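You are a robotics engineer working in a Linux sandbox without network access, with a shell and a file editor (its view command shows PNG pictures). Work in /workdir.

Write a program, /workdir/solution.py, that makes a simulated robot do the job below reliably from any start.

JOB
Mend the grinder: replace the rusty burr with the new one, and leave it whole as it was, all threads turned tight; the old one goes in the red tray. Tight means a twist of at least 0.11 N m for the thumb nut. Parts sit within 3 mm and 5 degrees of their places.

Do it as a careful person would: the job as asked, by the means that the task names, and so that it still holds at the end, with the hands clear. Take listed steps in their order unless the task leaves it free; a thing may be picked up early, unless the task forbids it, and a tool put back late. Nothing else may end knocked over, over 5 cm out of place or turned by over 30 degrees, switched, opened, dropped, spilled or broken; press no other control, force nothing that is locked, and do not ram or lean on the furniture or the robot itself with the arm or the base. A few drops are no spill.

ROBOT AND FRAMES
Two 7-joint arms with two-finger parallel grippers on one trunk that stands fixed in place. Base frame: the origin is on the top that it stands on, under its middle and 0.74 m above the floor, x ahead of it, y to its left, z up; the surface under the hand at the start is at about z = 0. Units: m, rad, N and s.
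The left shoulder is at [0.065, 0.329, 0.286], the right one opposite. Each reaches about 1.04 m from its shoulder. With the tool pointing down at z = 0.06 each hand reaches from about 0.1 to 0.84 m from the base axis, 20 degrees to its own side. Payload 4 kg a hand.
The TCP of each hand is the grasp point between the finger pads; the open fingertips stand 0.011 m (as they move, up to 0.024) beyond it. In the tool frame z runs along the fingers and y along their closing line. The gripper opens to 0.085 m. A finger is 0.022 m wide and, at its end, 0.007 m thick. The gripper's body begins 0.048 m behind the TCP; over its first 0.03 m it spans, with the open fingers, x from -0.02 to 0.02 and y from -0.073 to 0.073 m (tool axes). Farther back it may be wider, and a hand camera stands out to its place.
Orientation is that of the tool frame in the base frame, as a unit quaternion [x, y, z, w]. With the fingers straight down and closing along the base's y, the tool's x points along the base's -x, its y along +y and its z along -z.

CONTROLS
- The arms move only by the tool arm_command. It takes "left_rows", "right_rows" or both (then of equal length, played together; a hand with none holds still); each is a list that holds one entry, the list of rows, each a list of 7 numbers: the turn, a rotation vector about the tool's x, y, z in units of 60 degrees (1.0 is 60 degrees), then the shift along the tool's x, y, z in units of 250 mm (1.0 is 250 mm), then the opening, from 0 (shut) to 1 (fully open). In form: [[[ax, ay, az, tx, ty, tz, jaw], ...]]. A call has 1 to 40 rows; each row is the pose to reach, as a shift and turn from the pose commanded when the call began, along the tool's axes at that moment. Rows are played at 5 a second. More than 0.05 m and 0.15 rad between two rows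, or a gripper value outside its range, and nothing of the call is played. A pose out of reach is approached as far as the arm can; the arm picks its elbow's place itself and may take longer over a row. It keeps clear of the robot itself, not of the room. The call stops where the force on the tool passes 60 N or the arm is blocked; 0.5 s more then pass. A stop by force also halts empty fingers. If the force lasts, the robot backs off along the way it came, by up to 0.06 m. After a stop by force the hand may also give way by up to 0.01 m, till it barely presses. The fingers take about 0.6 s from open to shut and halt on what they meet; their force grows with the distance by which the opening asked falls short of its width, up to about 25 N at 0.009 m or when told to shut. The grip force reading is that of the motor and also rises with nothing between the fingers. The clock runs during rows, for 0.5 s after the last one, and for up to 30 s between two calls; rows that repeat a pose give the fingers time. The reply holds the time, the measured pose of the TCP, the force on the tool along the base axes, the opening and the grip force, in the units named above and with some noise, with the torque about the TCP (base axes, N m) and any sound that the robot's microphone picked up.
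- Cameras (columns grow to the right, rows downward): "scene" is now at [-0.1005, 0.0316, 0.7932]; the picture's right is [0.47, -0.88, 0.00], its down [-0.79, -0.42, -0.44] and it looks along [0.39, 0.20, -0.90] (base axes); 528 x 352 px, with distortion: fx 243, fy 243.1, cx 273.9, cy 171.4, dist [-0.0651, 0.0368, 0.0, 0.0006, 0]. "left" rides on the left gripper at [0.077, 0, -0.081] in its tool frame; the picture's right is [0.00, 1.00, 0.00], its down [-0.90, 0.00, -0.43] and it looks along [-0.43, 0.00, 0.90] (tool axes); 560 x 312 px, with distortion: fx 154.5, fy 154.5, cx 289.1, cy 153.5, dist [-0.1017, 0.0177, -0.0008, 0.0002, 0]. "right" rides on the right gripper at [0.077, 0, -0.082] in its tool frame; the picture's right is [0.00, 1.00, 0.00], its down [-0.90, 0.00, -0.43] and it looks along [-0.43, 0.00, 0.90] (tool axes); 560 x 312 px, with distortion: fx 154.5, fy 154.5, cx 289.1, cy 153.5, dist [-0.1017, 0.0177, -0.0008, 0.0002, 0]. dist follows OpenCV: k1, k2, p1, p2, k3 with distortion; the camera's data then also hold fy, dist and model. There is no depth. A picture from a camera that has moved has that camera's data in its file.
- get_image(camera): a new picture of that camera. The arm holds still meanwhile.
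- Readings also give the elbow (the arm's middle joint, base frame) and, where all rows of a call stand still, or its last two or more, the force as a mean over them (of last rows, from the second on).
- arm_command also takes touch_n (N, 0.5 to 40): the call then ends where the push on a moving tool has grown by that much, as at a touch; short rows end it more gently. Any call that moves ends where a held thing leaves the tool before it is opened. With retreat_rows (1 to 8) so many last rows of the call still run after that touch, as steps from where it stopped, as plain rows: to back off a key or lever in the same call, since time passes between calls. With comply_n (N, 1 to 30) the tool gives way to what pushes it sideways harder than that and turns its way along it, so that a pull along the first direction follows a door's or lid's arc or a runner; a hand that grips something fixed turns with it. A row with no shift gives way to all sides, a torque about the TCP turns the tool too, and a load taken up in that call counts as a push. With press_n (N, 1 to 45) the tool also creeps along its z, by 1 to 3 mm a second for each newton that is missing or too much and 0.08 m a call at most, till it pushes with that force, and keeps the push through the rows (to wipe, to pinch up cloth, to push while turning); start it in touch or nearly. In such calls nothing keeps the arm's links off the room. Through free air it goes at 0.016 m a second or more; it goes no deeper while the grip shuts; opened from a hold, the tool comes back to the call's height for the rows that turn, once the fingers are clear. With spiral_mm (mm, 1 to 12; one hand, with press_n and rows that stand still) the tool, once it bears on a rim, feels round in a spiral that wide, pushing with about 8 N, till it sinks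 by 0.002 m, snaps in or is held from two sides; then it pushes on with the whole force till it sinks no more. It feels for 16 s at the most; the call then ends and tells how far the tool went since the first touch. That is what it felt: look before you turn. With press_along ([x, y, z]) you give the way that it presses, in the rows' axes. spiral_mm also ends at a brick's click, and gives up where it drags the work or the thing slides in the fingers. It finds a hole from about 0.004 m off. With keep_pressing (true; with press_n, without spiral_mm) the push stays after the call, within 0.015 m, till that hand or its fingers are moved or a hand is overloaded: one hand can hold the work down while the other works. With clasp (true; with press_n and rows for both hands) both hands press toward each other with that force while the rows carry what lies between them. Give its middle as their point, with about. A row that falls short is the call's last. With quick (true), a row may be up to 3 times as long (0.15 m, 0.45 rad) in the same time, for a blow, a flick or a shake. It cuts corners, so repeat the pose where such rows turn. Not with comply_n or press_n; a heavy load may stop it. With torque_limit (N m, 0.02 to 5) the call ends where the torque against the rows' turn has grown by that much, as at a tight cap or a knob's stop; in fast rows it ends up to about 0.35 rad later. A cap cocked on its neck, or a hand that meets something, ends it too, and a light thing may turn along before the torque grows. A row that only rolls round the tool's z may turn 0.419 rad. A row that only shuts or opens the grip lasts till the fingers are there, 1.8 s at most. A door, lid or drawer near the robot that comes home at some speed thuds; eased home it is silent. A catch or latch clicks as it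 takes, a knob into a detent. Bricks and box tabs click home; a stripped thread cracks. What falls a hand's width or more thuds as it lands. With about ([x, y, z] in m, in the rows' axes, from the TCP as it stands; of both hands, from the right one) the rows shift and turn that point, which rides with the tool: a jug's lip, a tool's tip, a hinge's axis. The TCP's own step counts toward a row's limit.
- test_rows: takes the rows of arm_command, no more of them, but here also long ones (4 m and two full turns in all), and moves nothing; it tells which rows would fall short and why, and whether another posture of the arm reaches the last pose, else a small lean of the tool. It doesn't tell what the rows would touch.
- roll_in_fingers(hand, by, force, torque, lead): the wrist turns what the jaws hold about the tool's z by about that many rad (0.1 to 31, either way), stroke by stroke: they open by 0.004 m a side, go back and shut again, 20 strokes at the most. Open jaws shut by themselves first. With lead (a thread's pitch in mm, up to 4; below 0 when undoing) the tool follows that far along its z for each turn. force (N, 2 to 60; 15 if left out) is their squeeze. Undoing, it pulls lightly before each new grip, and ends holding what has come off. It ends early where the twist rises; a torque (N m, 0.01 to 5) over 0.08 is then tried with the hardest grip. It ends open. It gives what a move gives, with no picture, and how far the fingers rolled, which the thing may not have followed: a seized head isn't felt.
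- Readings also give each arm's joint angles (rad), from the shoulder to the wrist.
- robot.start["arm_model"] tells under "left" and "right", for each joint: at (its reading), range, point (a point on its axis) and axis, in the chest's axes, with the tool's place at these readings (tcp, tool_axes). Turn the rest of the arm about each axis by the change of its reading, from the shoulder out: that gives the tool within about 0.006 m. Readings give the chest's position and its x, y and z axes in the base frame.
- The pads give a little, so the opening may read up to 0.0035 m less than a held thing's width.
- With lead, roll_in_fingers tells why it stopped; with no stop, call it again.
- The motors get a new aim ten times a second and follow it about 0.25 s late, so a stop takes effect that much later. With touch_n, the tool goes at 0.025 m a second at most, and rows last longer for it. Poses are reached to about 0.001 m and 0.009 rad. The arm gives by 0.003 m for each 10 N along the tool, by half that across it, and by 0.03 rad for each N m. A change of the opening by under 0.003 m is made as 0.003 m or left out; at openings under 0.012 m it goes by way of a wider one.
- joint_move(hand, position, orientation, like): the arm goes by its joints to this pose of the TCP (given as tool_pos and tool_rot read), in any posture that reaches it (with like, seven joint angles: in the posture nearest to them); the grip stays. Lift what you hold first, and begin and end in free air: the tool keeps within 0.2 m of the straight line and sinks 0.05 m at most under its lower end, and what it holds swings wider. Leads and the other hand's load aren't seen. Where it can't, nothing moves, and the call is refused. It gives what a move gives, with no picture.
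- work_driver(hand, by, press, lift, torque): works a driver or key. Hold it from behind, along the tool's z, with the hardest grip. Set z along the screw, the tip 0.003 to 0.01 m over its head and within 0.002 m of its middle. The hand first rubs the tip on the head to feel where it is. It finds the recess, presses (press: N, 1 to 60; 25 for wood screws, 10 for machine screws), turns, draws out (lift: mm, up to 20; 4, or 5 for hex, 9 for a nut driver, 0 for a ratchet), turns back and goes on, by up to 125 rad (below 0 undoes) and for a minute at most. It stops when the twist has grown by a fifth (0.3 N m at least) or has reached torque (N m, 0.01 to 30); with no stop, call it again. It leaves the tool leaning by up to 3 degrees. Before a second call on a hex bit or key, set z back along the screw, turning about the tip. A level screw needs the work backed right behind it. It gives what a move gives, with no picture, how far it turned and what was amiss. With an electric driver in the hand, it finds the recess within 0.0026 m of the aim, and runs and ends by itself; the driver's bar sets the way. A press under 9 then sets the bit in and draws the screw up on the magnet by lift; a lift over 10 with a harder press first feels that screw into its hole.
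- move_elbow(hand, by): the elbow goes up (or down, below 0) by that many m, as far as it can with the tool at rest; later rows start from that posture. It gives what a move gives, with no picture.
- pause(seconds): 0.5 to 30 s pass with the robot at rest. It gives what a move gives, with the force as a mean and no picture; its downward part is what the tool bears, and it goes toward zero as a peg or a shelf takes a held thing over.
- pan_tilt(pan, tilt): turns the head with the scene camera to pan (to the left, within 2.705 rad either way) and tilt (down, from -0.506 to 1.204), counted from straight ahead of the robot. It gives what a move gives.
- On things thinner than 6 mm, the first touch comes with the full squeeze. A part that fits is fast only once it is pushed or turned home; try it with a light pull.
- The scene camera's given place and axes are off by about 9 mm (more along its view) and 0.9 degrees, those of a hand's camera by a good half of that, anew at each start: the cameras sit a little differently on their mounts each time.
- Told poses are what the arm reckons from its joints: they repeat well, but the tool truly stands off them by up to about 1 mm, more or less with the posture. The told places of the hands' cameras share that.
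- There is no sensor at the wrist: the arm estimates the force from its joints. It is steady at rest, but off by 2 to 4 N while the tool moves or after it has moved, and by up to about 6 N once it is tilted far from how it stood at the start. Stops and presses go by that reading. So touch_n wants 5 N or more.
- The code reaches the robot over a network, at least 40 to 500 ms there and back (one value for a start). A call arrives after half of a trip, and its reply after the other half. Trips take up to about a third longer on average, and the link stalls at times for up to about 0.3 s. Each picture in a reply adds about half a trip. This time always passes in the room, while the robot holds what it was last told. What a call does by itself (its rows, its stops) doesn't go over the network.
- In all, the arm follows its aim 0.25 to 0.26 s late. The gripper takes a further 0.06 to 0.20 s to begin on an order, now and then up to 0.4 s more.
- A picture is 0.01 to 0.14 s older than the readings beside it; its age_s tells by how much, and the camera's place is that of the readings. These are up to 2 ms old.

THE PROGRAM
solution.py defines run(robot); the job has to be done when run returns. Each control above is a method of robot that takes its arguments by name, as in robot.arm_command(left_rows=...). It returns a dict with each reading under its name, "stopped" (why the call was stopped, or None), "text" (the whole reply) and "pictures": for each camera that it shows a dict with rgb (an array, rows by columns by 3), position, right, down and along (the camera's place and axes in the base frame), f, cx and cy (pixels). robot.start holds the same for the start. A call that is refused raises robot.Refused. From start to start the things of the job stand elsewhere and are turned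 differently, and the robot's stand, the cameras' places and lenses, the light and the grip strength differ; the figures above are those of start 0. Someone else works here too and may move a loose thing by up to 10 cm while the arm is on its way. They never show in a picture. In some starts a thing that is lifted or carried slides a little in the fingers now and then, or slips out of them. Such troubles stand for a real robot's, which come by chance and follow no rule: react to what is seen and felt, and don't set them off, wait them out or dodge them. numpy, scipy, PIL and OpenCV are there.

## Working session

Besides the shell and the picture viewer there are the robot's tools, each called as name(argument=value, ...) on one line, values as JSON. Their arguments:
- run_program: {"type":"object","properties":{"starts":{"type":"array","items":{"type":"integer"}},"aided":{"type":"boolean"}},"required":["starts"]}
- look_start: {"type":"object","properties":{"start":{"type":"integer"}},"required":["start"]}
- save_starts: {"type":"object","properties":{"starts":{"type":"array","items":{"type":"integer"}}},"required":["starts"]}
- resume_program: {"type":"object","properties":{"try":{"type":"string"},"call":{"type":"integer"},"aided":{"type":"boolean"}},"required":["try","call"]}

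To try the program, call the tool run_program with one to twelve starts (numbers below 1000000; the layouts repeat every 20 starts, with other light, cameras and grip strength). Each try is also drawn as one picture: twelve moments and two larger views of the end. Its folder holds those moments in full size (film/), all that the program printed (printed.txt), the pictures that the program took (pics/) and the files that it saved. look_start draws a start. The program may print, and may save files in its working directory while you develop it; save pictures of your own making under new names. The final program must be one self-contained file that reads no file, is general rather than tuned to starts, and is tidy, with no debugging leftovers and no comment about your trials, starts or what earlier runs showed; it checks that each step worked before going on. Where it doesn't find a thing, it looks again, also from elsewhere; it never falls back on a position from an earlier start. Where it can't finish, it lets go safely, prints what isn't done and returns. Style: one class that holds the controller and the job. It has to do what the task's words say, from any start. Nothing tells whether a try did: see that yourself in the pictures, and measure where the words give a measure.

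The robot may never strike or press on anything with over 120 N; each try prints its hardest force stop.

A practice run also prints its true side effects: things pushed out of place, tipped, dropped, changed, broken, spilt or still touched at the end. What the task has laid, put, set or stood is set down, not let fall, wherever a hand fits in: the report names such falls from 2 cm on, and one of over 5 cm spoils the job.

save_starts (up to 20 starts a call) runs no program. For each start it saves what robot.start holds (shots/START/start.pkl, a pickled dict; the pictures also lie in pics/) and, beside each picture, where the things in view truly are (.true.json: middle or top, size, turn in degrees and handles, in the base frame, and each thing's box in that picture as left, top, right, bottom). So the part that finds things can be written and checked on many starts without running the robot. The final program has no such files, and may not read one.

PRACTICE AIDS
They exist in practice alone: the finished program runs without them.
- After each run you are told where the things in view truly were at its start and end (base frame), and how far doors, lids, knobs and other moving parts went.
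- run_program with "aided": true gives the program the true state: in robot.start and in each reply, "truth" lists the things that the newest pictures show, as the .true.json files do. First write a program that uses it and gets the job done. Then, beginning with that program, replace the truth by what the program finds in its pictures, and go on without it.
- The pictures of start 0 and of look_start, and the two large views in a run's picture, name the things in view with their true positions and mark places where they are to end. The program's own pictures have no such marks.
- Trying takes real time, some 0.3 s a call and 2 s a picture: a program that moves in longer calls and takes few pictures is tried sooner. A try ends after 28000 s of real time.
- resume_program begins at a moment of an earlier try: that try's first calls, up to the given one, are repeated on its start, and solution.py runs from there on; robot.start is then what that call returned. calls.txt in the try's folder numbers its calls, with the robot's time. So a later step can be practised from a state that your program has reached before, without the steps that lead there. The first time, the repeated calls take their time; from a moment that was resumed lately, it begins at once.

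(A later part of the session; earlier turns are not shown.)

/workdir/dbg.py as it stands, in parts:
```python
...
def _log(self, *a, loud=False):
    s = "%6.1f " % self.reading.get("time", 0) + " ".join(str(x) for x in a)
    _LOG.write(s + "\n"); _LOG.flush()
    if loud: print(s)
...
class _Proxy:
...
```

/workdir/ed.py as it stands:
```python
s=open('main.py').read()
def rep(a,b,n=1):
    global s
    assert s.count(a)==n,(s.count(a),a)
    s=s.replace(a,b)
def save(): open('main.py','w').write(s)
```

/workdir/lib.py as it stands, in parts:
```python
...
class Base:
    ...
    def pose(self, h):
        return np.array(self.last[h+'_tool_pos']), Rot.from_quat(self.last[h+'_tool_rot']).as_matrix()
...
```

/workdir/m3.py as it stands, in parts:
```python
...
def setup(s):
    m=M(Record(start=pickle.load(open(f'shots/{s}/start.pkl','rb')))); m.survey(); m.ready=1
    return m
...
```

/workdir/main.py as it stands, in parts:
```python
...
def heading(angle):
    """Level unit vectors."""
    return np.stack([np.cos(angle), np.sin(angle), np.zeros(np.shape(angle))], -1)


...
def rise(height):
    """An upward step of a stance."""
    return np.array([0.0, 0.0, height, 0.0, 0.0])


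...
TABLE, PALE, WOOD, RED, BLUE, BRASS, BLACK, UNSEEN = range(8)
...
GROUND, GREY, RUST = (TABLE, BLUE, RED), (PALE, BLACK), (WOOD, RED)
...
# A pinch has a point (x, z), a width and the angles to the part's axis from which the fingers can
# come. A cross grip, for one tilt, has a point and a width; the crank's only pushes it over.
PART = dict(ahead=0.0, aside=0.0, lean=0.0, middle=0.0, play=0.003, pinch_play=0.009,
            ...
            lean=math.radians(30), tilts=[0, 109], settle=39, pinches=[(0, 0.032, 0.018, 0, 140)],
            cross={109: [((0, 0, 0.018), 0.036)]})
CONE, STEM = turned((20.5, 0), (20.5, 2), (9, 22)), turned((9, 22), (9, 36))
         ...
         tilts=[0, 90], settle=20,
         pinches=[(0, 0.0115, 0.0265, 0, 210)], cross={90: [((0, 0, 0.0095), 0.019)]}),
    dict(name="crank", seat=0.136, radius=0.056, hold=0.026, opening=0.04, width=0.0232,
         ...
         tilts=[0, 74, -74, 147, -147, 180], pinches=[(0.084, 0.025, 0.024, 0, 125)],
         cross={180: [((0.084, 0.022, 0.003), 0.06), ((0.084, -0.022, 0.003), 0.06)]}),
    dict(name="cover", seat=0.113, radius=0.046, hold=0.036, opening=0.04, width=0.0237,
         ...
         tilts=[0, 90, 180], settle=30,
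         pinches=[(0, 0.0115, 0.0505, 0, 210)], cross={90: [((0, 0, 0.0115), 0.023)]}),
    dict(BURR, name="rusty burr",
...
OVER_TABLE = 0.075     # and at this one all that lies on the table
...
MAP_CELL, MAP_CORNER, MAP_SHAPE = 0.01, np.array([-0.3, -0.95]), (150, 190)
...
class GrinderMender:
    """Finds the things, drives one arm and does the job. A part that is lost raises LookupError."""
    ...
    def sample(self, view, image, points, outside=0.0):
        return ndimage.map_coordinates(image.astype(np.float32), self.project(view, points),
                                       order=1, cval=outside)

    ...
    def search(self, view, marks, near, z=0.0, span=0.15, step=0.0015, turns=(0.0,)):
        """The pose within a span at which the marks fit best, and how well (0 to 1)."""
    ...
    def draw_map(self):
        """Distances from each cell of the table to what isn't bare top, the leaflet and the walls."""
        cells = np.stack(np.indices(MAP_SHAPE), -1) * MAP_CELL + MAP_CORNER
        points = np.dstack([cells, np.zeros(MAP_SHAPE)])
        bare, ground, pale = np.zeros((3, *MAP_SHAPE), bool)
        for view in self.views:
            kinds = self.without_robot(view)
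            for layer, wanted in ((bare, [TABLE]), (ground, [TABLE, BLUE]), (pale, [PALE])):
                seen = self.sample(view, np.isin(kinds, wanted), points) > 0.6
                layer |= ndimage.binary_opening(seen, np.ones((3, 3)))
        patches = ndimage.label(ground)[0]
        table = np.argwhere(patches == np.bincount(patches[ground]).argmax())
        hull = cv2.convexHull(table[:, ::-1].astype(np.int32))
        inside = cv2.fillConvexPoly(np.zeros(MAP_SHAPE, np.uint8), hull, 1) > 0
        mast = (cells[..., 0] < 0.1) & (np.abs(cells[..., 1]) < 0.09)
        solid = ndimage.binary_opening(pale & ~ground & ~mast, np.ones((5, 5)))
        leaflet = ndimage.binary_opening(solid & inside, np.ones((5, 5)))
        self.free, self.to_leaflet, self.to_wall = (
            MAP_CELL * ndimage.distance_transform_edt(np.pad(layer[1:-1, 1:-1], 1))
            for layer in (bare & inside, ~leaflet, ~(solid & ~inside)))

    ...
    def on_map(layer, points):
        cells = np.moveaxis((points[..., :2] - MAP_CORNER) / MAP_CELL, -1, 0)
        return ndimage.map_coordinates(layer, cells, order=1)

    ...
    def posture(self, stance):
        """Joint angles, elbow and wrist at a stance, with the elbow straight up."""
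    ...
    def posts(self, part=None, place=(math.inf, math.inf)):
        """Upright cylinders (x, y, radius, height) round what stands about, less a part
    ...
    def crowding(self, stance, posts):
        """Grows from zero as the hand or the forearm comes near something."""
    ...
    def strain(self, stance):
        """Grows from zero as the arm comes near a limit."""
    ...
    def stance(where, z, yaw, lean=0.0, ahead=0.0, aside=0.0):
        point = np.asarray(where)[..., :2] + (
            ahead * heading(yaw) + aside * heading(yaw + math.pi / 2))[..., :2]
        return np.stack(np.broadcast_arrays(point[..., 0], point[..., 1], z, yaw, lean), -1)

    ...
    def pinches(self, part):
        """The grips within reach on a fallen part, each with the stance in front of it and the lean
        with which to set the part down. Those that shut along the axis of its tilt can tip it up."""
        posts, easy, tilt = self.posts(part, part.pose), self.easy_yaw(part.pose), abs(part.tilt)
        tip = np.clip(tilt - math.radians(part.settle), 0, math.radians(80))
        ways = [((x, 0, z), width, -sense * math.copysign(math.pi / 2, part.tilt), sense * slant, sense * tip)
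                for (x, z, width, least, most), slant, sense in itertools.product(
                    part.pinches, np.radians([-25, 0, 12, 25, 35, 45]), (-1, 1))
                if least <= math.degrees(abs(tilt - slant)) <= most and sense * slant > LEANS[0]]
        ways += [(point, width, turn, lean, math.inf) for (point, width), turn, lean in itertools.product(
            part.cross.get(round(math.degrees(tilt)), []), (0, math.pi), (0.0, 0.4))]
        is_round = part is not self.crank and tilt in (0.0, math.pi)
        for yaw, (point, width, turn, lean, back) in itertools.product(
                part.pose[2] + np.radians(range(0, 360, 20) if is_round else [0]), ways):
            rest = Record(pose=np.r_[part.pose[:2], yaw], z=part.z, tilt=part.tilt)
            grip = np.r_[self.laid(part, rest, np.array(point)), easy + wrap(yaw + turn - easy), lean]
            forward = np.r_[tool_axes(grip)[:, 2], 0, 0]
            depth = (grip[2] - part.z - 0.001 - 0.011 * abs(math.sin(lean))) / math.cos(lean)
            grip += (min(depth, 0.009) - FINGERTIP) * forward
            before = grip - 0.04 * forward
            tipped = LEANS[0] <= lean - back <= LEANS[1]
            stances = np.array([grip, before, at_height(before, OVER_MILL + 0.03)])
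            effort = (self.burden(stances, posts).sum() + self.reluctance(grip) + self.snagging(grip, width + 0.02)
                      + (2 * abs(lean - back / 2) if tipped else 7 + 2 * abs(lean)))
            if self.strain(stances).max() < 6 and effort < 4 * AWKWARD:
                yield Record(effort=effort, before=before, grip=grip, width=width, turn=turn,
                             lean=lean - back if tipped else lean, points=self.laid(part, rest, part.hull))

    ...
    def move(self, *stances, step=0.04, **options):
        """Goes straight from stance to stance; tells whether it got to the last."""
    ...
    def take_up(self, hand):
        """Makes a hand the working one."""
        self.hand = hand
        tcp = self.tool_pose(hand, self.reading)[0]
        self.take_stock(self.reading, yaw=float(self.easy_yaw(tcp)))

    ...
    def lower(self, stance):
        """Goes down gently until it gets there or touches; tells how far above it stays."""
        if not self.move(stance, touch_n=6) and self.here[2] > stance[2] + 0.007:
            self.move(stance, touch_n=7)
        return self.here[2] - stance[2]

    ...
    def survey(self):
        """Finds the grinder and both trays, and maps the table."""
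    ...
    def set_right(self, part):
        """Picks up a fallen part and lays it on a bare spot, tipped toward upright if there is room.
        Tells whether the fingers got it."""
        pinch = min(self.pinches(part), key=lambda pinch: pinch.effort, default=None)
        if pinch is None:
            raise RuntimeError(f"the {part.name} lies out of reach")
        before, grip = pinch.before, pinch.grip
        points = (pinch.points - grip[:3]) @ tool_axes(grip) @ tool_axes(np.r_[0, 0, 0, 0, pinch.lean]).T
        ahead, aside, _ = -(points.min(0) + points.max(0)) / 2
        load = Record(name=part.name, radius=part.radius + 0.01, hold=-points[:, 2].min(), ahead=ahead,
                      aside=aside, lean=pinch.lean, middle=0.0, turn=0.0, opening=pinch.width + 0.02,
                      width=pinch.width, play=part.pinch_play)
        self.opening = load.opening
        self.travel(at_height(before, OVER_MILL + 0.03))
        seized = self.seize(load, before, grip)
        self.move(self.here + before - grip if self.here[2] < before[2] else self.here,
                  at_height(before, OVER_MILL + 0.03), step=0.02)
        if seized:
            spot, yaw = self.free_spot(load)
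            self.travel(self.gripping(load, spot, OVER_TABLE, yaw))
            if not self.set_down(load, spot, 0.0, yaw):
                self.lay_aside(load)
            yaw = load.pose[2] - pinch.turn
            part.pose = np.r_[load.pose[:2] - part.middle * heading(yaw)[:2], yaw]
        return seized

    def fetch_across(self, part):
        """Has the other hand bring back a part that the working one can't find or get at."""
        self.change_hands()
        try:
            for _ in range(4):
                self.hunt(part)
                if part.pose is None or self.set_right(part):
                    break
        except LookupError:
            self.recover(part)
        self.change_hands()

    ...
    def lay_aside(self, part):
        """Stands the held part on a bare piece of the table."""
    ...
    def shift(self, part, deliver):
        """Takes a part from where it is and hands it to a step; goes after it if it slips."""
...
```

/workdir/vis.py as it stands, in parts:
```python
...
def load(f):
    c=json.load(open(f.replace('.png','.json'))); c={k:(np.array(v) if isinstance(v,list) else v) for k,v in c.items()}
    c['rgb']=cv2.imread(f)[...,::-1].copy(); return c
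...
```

View /workdir/s.png

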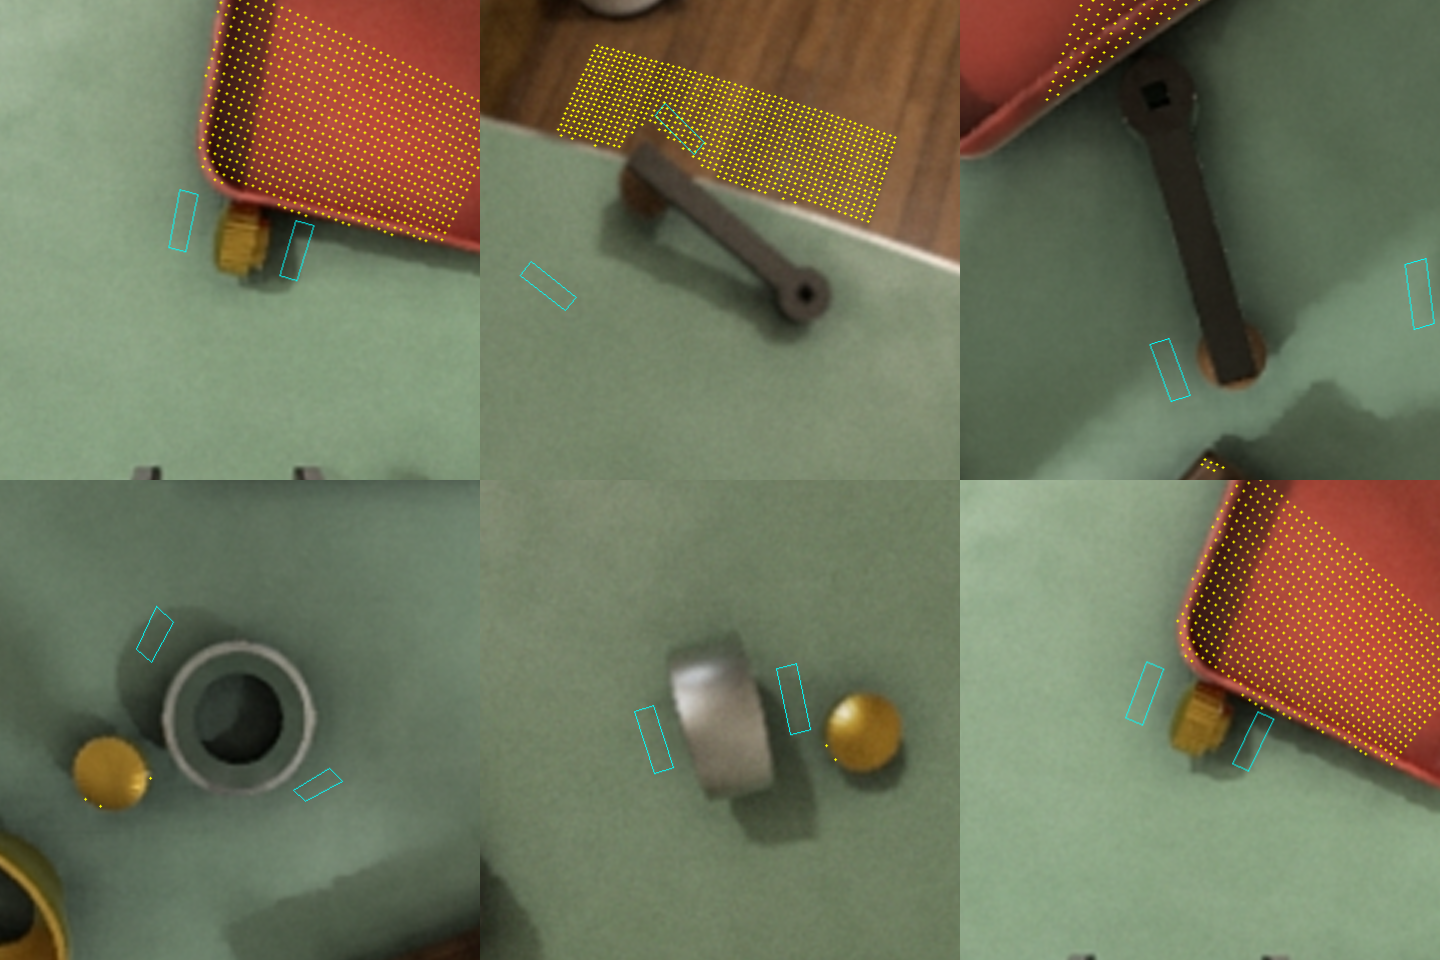

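```bash
cd /workdir && cat > e34.py <<'E'
from ed import *
rep("cross={109: [((0, 0, 0.018), 0.036)]})","cross={109: [(0, 0.018, 0.036)]})")
rep("cross={90: [((0, 0, 0.0095), 0.019)]}","cross={90: [(0, 0.0095, 0.019)]}")
rep("cross={90: [((0, 0, 0.0115), 0.023)]}","cross={90: [(0, 0.0115, 0.023)]}")
rep("cross={180: [((0.084, 0.022, 0.003), 0.06), ((0.084, -0.022, 0.003), 0.06)]}","cross={180: [(0.084, 0.025, 0.024)]}")
rep("# come. A cross grip, for one tilt, has a point and a width; the crank's only pushes it over.","# come. A cross grip, at one tilt, has a point and a width; it only serves to move the part.")
rep("ways = [((x, 0, z), width, -sense","ways = [(x, z, width, -sense")
rep("[(point, width, turn, lean, math.inf) for (point, width), turn, lean in","[(*cross, turn, lean, math.inf) for cross, turn, lean in")
rep("for yaw, (point, width, turn, lean, back) in","for yaw, (x, z, width, turn, lean, back) in")
rep("np.array(point)), easy","np.array([x, 0, z])), easy")
rep('''                self.lay_aside(load)
            yaw = load.pose[2] - pinch.turn
''','''                self.lay_aside(load)
            if part is self.crank and part.tilt == math.pi:
                self.topple(self.here + rise(0.018 - OVER_TABLE))
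            yaw = load.pose[2] - pinch.turn
''')
rep('''    def fetch_across(self, part):''','''    def topple(self, stance):
        """Comes down round what has just been set down, and pushes it over with one finger."""
        self.lower(stance)
        self.move(self.here + 0.045 * np.r_[heading(stance[3] + math.pi / 2), 0, 0], touch_n=8)
        self.move(self.here + rise(OVER_TABLE))

    def fetch_across(self, part):''')
save()
E
python3 e34.py; cat >> tp.py <<'E'
m=m3.setup(1); m.hand='left'
for yaw in (2.83,5.97):
    g=np.array([0.453,0.383,0.025,yaw,0]); print(m.strain(g),m.crowding(g,m.posts()),m.crowding(g,[]),m.on_map(m.to_wall,g[None,:3]),m.on_map(m.to_leaflet,g[None,:3]),m.posture(g))
E
python3 tp.py 024_start1:372.9 024_start14:267.8; ls runs/024_start1/pics | head -5
```

```text
024_start1 372.9 crank [0.533 0.358 2.827] 180.0 905 0
024_start14 267.8 crank [0.269 0.268 3.927] 180.0 107 3
  7.6 [0.207 0.206 0.027 3.927 0.   ] turn 0.00 lean 0.00 w 0.024 snag 0
  13.9 [0.202 0.202 0.027 3.927 0.4  ] turn 0.00 lean 0.40 w 0.024 snag 0
  14.6 [0.207 0.206 0.027 7.069 0.   ] turn 3.14 lean 0.00 w 0.024 snag 0
0.002439013330327642 40.08062578600377 30.708860750285538 [0.027] [0.557] (array([-0.131,  0.658,  0.   ,  2.044,  0.   ,  0.44 ,  0.443]), array([0.32 , 0.365, 0.619]), array([0.453, 0.383, 0.335]))
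0.5551250188481678 48.653225973430175 39.27884965921565 [0.027] [0.557] (array([-0.131,  0.658,  0.   ,  2.044,  0.   ,  0.44 , -2.697]), array([0.32 , 0.365, 0.619]), array([0.453, 0.383, 0.335]))
000_left.json
000_left.png
000_right.json
000_right.png
000_scene.json
```

View /workdir/runs/024_start1/pics/000_scene.png

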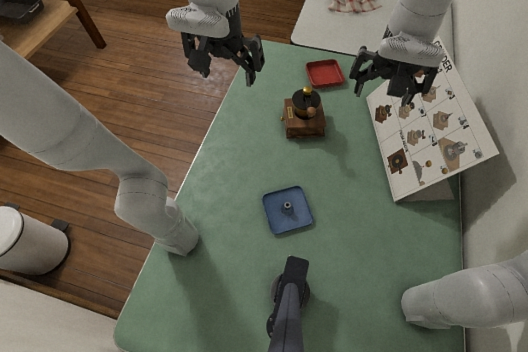

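```bash
cd /workdir && cat > maps.py <<'E'
from main import *
import pickle,sys
T=[]
for s in range(20):
    m=GrinderMender(Record(start=pickle.load(open(f'shots/{s}/start.pkl','rb')))); m.survey()
    cells = np.stack(np.indices((300,380)), -1) * 0.005 + MAP_CORNER; pts=np.dstack([cells,np.zeros((300,380))])
    v=[v for v in m.views if v.camera=='scene'][0]
    im=np.dstack([m.sample(v,v.rgb[...,k],pts) for k in (2,1,0)]).astype(np.uint8)
    for layer,c in ((m.to_wall,(0,0,255)),(m.to_leaflet,(255,0,255))):
        z=cv2.resize((layer<0.001).astype(np.uint8),(380,300),interpolation=0); z[:4]=z[-4:]=0; z[:,:4]=z[:,-4:]=0
        cv2.drawContours(im,cv2.findContours(z,cv2.RETR_LIST,cv2.CHAIN_APPROX_NONE)[0],-1,c,1)
    im=np.ascontiguousarray(im[::-1,::-1]); cv2.putText(im,str(s),(5,20),0,0.7,(0,255,255),2); T.append(im)
cv2.imwrite('s.png',np.vstack([np.hstack(T[i:i+5]) for i in range(0,20,5)]))
E
python3 maps.py
```

```text
(no output)
```

View /workdir/s.png

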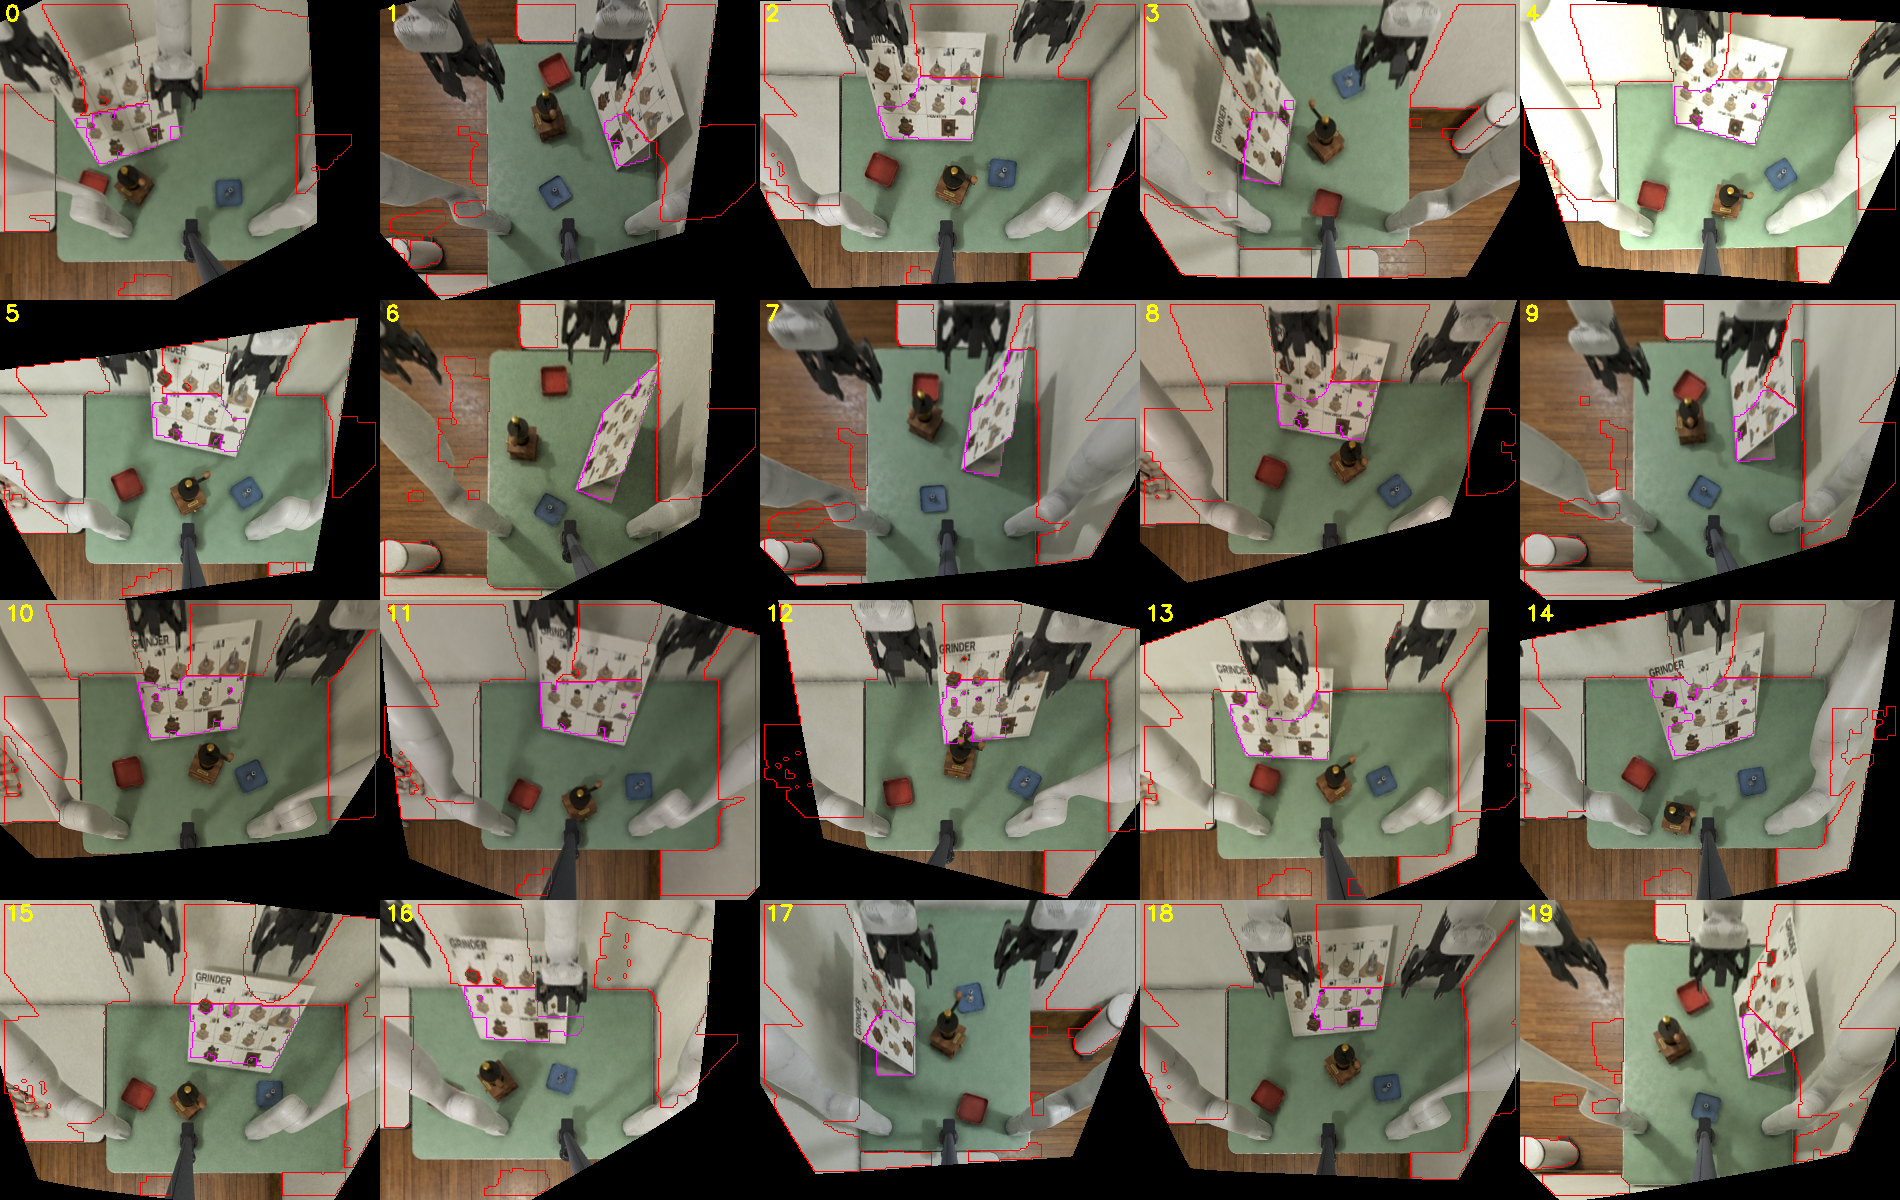

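```bash
cd /workdir && cat > e35.py <<'E'
from ed import *
rep('''        bare, ground, pale = np.zeros((3, *MAP_SHAPE), bool)''','''        bare, ground, pale, floor = np.zeros((4, *MAP_SHAPE), bool)''')
rep('''((bare, [TABLE]), (ground, [TABLE, BLUE]), (pale, [PALE])):''','''((bare, [TABLE]), (ground, [TABLE, BLUE]), (pale, [PALE]), (floor, RUST)):''')
rep('''        self.free, self.to_leaflet, self.to_wall = (''','''        patches, count = ndimage.label(solid & ~inside)
        glare = np.r_[True, ndimage.mean(floor, patches, np.arange(count) + 1) > 0.6]
        self.dbg = (np.bincount(patches.ravel())[1:], ndimage.mean(floor, patches, np.arange(count) + 1))
        self.free, self.to_leaflet, self.to_wall = (''')
rep('''~leaflet, ~(solid & ~inside)))''','''~leaflet, glare[patches]))''')
save()
E
python3 e35.py; sed -i 's/^    cells = /    print(s,[(int(a),round(float(b),2)) for a,b in zip(*m.dbg)])\n    cells = /' maps.py; python3 maps.py
```

```text
0 [(306, 0.0), (1771, 0.0), (536, 0.0), (2155, 0.0), (1977, 0.0)]
1 [(298, 0.0), (557, 0.2), (4228, 0.0), (125, 1.0), (249, 1.0), (621, 0.0)]
2 [(98, 0.0), (351, 0.0), (45, 0.0), (170, 0.0), (3784, 0.0), (2583, 0.0), (1844, 0.0)]
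3 [(629, 0.0), (1707, 0.0), (4459, 0.01), (2703, 0.09), (30, 0.4)]
4 [(384, 0.0), (108, 0.0), (1117, 0.0), (3599, 0.0), (2151, 0.0)]
5 [(228, 0.0), (82, 0.0), (25, 0.0), (405, 0.0), (2506, 0.0), (1978, 0.0), (773, 0.0)]
6 [(811, 0.0), (442, 0.0), (3852, 0.0), (45, 0.64), (30, 1.0), (1104, 0.59), (457, 0.0)]
7 [(185, 0.0), (368, 0.0), (5872, 0.0), (433, 0.54), (285, 1.0), (441, 0.0)]
8 [(510, 0.0), (3578, 0.0), (1519, 0.0), (1647, 0.0)]
9 [(871, 0.0), (456, 0.0), (5527, 0.0), (232, 0.5), (269, 0.94), (25, 0.0), (386, 0.0)]
10 [(764, 0.0), (2161, 0.0), (1177, 0.0), (1468, 0.0), (1706, 0.0)]
11 [(3537, 0.0), (205, 0.0), (4692, 0.0), (1540, 0.0)]
12 [(462, 0.0), (1708, 0.0), (4475, 0.0), (1371, 0.0)]
13 [(75, 0.0), (355, 0.0), (553, 0.0), (3726, 0.0), (2070, 0.0), (1748, 0.0)]
14 [(329, 0.0), (1537, 0.0), (3816, 0.0), (188, 0.0), (1675, 0.0)]
15 [(415, 0.0), (159, 0.0), (4437, 0.0), (5864, 0.0)]
16 [(403, 0.0), (891, 0.0), (3225, 0.0), (1987, 0.0)]
17 [(6404, 0.01), (227, 0.0), (75, 0.97), (2129, 0.13), (51, 0.88)]
18 [(2796, 0.0), (4624, 0.0), (2007, 0.0)]
19 [(479, 0.0), (413, 0.0), (6102, 0.0), (100, 0.31), (67, 0.0), (20, 1.0), (374, 0.89), (347, 0.0)]
```

View /workdir/s.png

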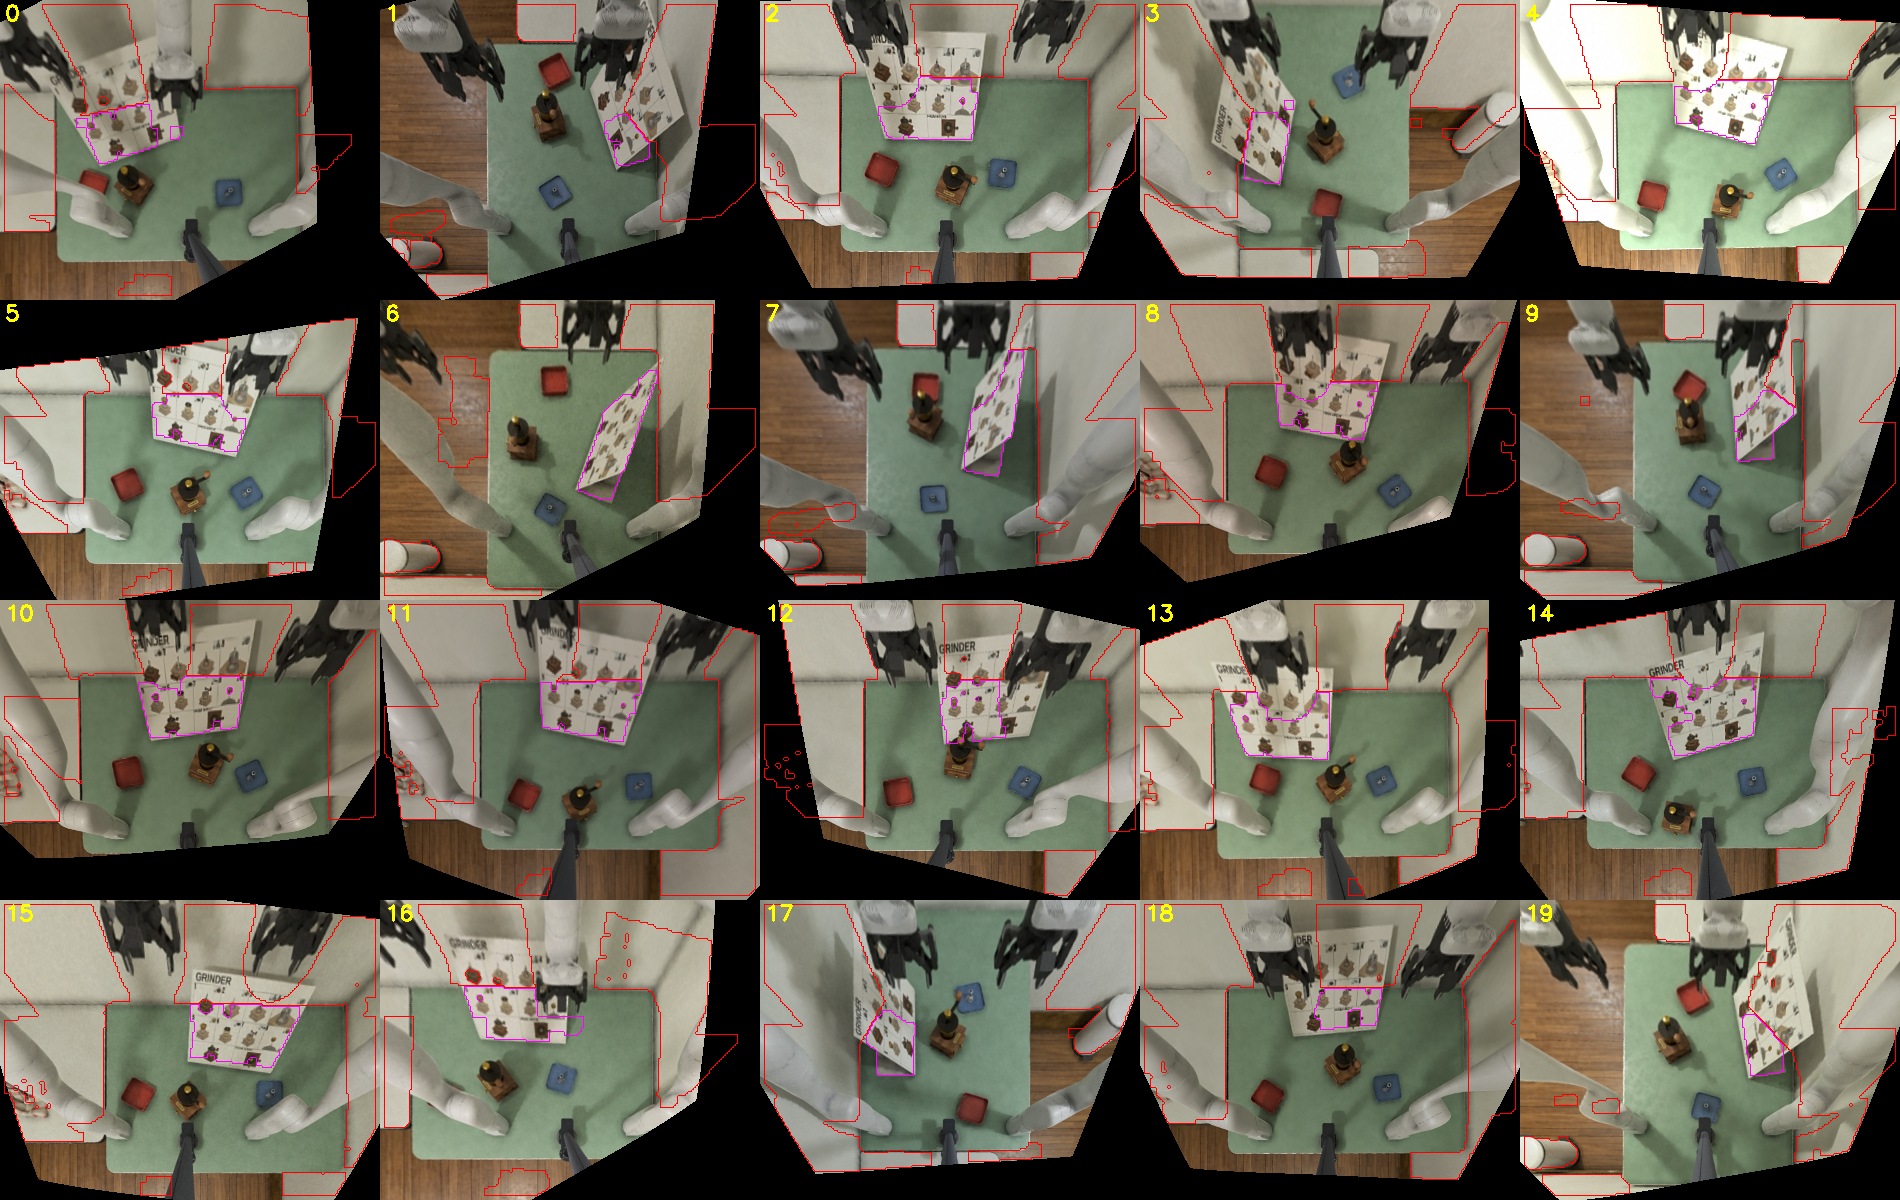

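```bash
cd /workdir && sed -i '/self.dbg = /d; s/np.arange(count) + 1) > 0.6\]/np.arange(count) + 1) > 0.45]/' main.py && for a in 11:675.4 14:267.8 12:176.2 13:492.6 1:372.9; do s=${a%:*}; t=${a#*:}; echo "== $s"; awk -v t=$t '$1+0<=t' runs/024_start$s/log.txt | grep -E "> hunt|> recover|> grasp" | tail -2; done; head -3 runs/024_start11/calls.txt | cut -c1-200; grep -E "choose_hand|mount |set_down|feel_nut" runs/024_start11/log.txt | head -12 | cut -c1-150
```

```text
== 11
 672.7 > grasp (ring burr) 
 672.7 > hunt (ring burr) 
== 14
 253.1 > grasp (crank) 
 253.1 > hunt (crank) 
== 12
 174.4 > grasp (thumb nut) 
 174.4 > hunt (thumb nut) 
== 13
 490.1 > grasp (ring burr) 
 490.1 > hunt (ring burr) 
== 1
 347.8 > grasp (crank) 
 347.8 > hunt (crank) 
1 8.7 s joint_move
2 10.7 s joint_move
3 13.3 s joint_move
   0.0   < choose_hand left
  39.9   < solve_mount ([ 0.0011 -0.0053  0.0055  0.0001  0.0007 -0.002 ], [ 0.1624 -0.0373  0.4568], 0.1825)
  39.9 mount [ 0.0011 -0.0053  0.0055  0.0001  0.0007 -0.002 ]
  51.9   < feel_nut 0.1912
 216.8 > set_down (thumb nut, [ 0.32   -0.15    0.8596], 0.0000, 0.8596) 
 255.3 > set_down (thumb nut, [ 0.32  -0.17   0.843], 0.0000, 0.8430) 
 281.6 > set_down (thumb nut, [ 0.34  -0.17   1.274], 0.0000, 1.2740) 
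 401.0 > set_down (crank, [0.36   0.05   3.9785], 0.0000, 3.9785) 
 437.3 > set_down (crank, [ 0.3755 -0.0096  1.9446], 0.0000, 1.9446) 
 512.5 > set_down (cover, [0.38  0.17  4.141], 0.0000, 4.1410) 
 553.6 > set_down (cover, [0.4    0.15   1.8409], 0.0000, 1.8409) 
 608.7 > set_down (hopper, [ 0.42   -0.11    3.8482], 0.0000, 3.8482) 
```

```bash
cd /workdir && cat > mkx2.py <<'E'
import re,sys,pickle,base64,zlib,numpy as np
from main import *
arr=lambda s:np.array([float(x) for x in s.split()])
STATES=[]
for a in sys.argv[1:]:
    run,T=a.split(':'); T=float(T); s=int(run.split('start')[1])
    start=pickle.load(open(f'shots/{s}/start.pkl','rb')); m=GrinderMender(Record(start=start)); m.survey()
    st=dict(T=T,start={k:v for k,v in start.items() if k not in('pictures','truth')},trays=m.trays,maps=[np.float16(x) for x in (m.free,m.to_leaflet,m.to_wall)],poses={})
    for l in open(f'runs/{run}/log.txt'):
        try: t=float(l.split()[0])
        except Exception: continue
        if t>T+0.01: break
        if '< choose_hand' in l: st['hand']=l.split()[-1]
        elif ' mount [' in l: st['mount']=arr(l.split('[')[1].split(']')[0])
        elif ' MILL [' in l: st['mill']=arr(l.split('[')[1].split(']')[0])
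        elif '< feel_nut' in l: st.setdefault('nut_top',float(l.split()[-1]))
        elif '> set_down' in l: st['poses'][re.search(r'set_down \((.*?),',l)[1]]=arr(l.split('[')[1].split(']')[0])
        elif '> shift' in l: st['part'],st['deliver']=re.search(r'shift \((.*?), (\w+)\)',l).groups()
        elif ' @ [' in l: st['here']=arr(l.split('[')[1].split(']')[0])
    calls=[(int(l.split()[0]),float(l.split()[1])) for l in open(f'runs/{run}/calls.txt') if l.split()[0].isdigit()]
    print(run,'call',[c for c in calls if abs(c[1]-T)<1.5],st['part'],st['hand'])
    STATES.append(st)
def plain(x):
    if isinstance(x,np.ndarray): return ('ARR',x.astype(float).round(5).tolist())
    if isinstance(x,dict): return {k:plain(v) for k,v in x.items()}
    if isinstance(x,list): return [plain(v) for v in x]
    return x
blob=base64.b85encode(zlib.compress(pickle.dumps(plain(STATES)),9)).decode()
open('x2.py','w').write('''
import pickle as _pk, base64 as _b, zlib as _z
def _unplain(x):
    if isinstance(x, tuple) and x[0] == 'ARR': return np.array(x[1])
    if isinstance(x, dict): return {k: _unplain(v) for k, v in x.items()}
    if isinstance(x, list): return [_unplain(v) for v in x]
    return x
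_STATES = _unplain(_pk.loads(_z.decompress(_b.b85decode(%r))))
def run(robot):
    st = min(_STATES, key=lambda s: abs(s["T"] - robot.start["time"]))
    p = _Proxy(robot); p.start = st["start"]
    m = GrinderMender(p); m.reading = robot.start
    m.trays, m.mill, m.nut_top = st["trays"], st["mill"], st["nut_top"]
    m.free, m.to_leaflet, m.to_wall = st["maps"]; m.mounts[st["hand"]] = st["mount"]
    m.take_up(st["hand"]); m.shoulder = m.arms[m.hand].shoulder; m.opening = m.gap
    for q in m.parts:
        if q.name in st["poses"]: q.pose, q.z = st["poses"][q.name], 0.0
        if q.name == st["part"]: part = q
    part.pose, part.tilt = np.r_[st["here"][:2], st["here"][3]], None
    try:
        m.shift(part, getattr(m, st["deliver"]))
    except Exception:
        _log(m, _tb.format_exc(), loud=True)
    _log(m, "end", loud=True)
'''%blob)
E
python3 mkx2.py 024_start11:672.7 024_start14:253.1 024_start12:174.4 024_start13:490.1 024_start1:347.8; cat main.py dbg.py x2.py > solution.py; ls -la solution.py
```

```text
024_start11 call [(298, 671.9), (299, 672.7)] ring burr left
024_start14 call [(120, 252.2), (121, 253.1)] crank right
024_start12 call [(83, 173.6), (84, 174.4)] thumb nut right
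024_start13 call [(239, 489.3), (240, 490.1)] ring burr right
024_start1 call [(167, 347.0), (168, 347.8)] crank left
-rw-r--r-- 1 agent agent 308787 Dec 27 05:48 solution.py
```

resume_program(try="024_start12", call=84, aided=true)

```text
start 12: the program ran to its end; ended at 278 s after 49 calls; force stops 0; side effects: none; picture: runs/025_start12/film.png
truly, at the start (base frame, m): coffee grinder middle [0.372, -0.058, 0.079], turned -101.0 degrees; grounds drawer middle [0.352, -0.054, 0.031], turned -101.0 degrees; new burr middle [0.279, -0.377, 0.022], turned -28.0 degrees; mill hopper middle [0.372, -0.058, 0.097], turned -101.0 degrees; hopper cover middle [0.372, -0.058, 0.125], turned -101.0 degrees; mill crank middle [0.364, -0.1, 0.153], turned -101.0 degrees; thumb nut middle [0.372, -0.058, 0.157], turned -101.0 degrees; scrap tray top [0.228, 0.24, 0.004], turned -80.0 degrees; mill leaflet middle [0.588, -0.181, 0.133], turned -85.0 degrees; red tray middle [0.228, 0.24, 0.013], turned -80.0 degrees; spares tray middle [0.279, -0.377, 0.006], turned -118.0 degrees
truly, at the end (base frame, m): coffee grinder middle [0.372, -0.058, 0.079], turned -101.0 degrees; grounds drawer middle [0.352, -0.054, 0.031], turned -101.0 degrees; new burr middle [0.279, -0.377, 0.022], turned -28.0 degrees; mill hopper middle [0.372, -0.058, 0.097], turned -101.0 degrees; hopper cover middle [0.372, -0.058, 0.125], turned -101.0 degrees; mill crank middle [0.363, -0.101, 0.149], turned -101.0 degrees; thumb nut middle [0.199, 0.091, 0.01], turned -14.0 degrees; scrap tray top [0.228, 0.241, 0.004], turned -80.0 degrees; red tray middle [0.228, 0.241, 0.013], turned -80.0 degrees
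 277.7 end
```

resume_program(try="024_start14", call=121, aided=true)

```text
start 14: the program ran to its end; ended at 440 s after 64 calls; force stops 0; side effects: none; picture: runs/026_start14/film.png
truly, at the start (base frame, m): coffee grinder middle [0.088, 0.143, 0.079], turned -101.0 degrees; grounds drawer middle [0.068, 0.147, 0.031], turned -101.0 degrees; new burr middle [0.276, -0.219, 0.022], turned 10.0 degrees; mill hopper middle [0.088, 0.143, 0.097], turned -101.0 degrees; hopper cover middle [0.088, 0.143, 0.125], turned -101.0 degrees; mill crank middle [0.079, 0.101, 0.153], turned -101.0 degrees; thumb nut middle [0.088, 0.143, 0.157], turned -101.0 degrees; scrap tray top [0.308, 0.339, 0.004], turned -123.0 degrees; mill leaflet middle [0.537, -0.002, 0.133], turned -73.0 degrees; red tray middle [0.308, 0.339, 0.013], turned -123.0 degrees
truly, at the end (base frame, m): coffee grinder middle [0.088, 0.143, 0.079], turned -101.0 degrees; grounds drawer middle [0.068, 0.147, 0.031], turned -101.0 degrees; new burr middle [0.276, -0.219, 0.022], turned 10.0 degrees; mill hopper middle [0.088, 0.143, 0.097], turned -101.0 degrees; hopper cover middle [0.088, 0.143, 0.125], turned -101.0 degrees; mill crank middle [0.28, 0.11, 0.017], turned -93.0 degrees; thumb nut middle [0.301, 0.009, 0.01], turned 177.0 degrees; scrap tray top [0.308, 0.339, 0.004], turned -123.0 degrees; red tray middle [0.308, 0.339, 0.013], turned -123.0 degrees; mill leaflet middle [0.539, -0.001, 0.133], turned -73.0 degrees; spares tray middle [0.276, -0.219, 0.006], turned -80.0 degrees
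 440.2 end
```

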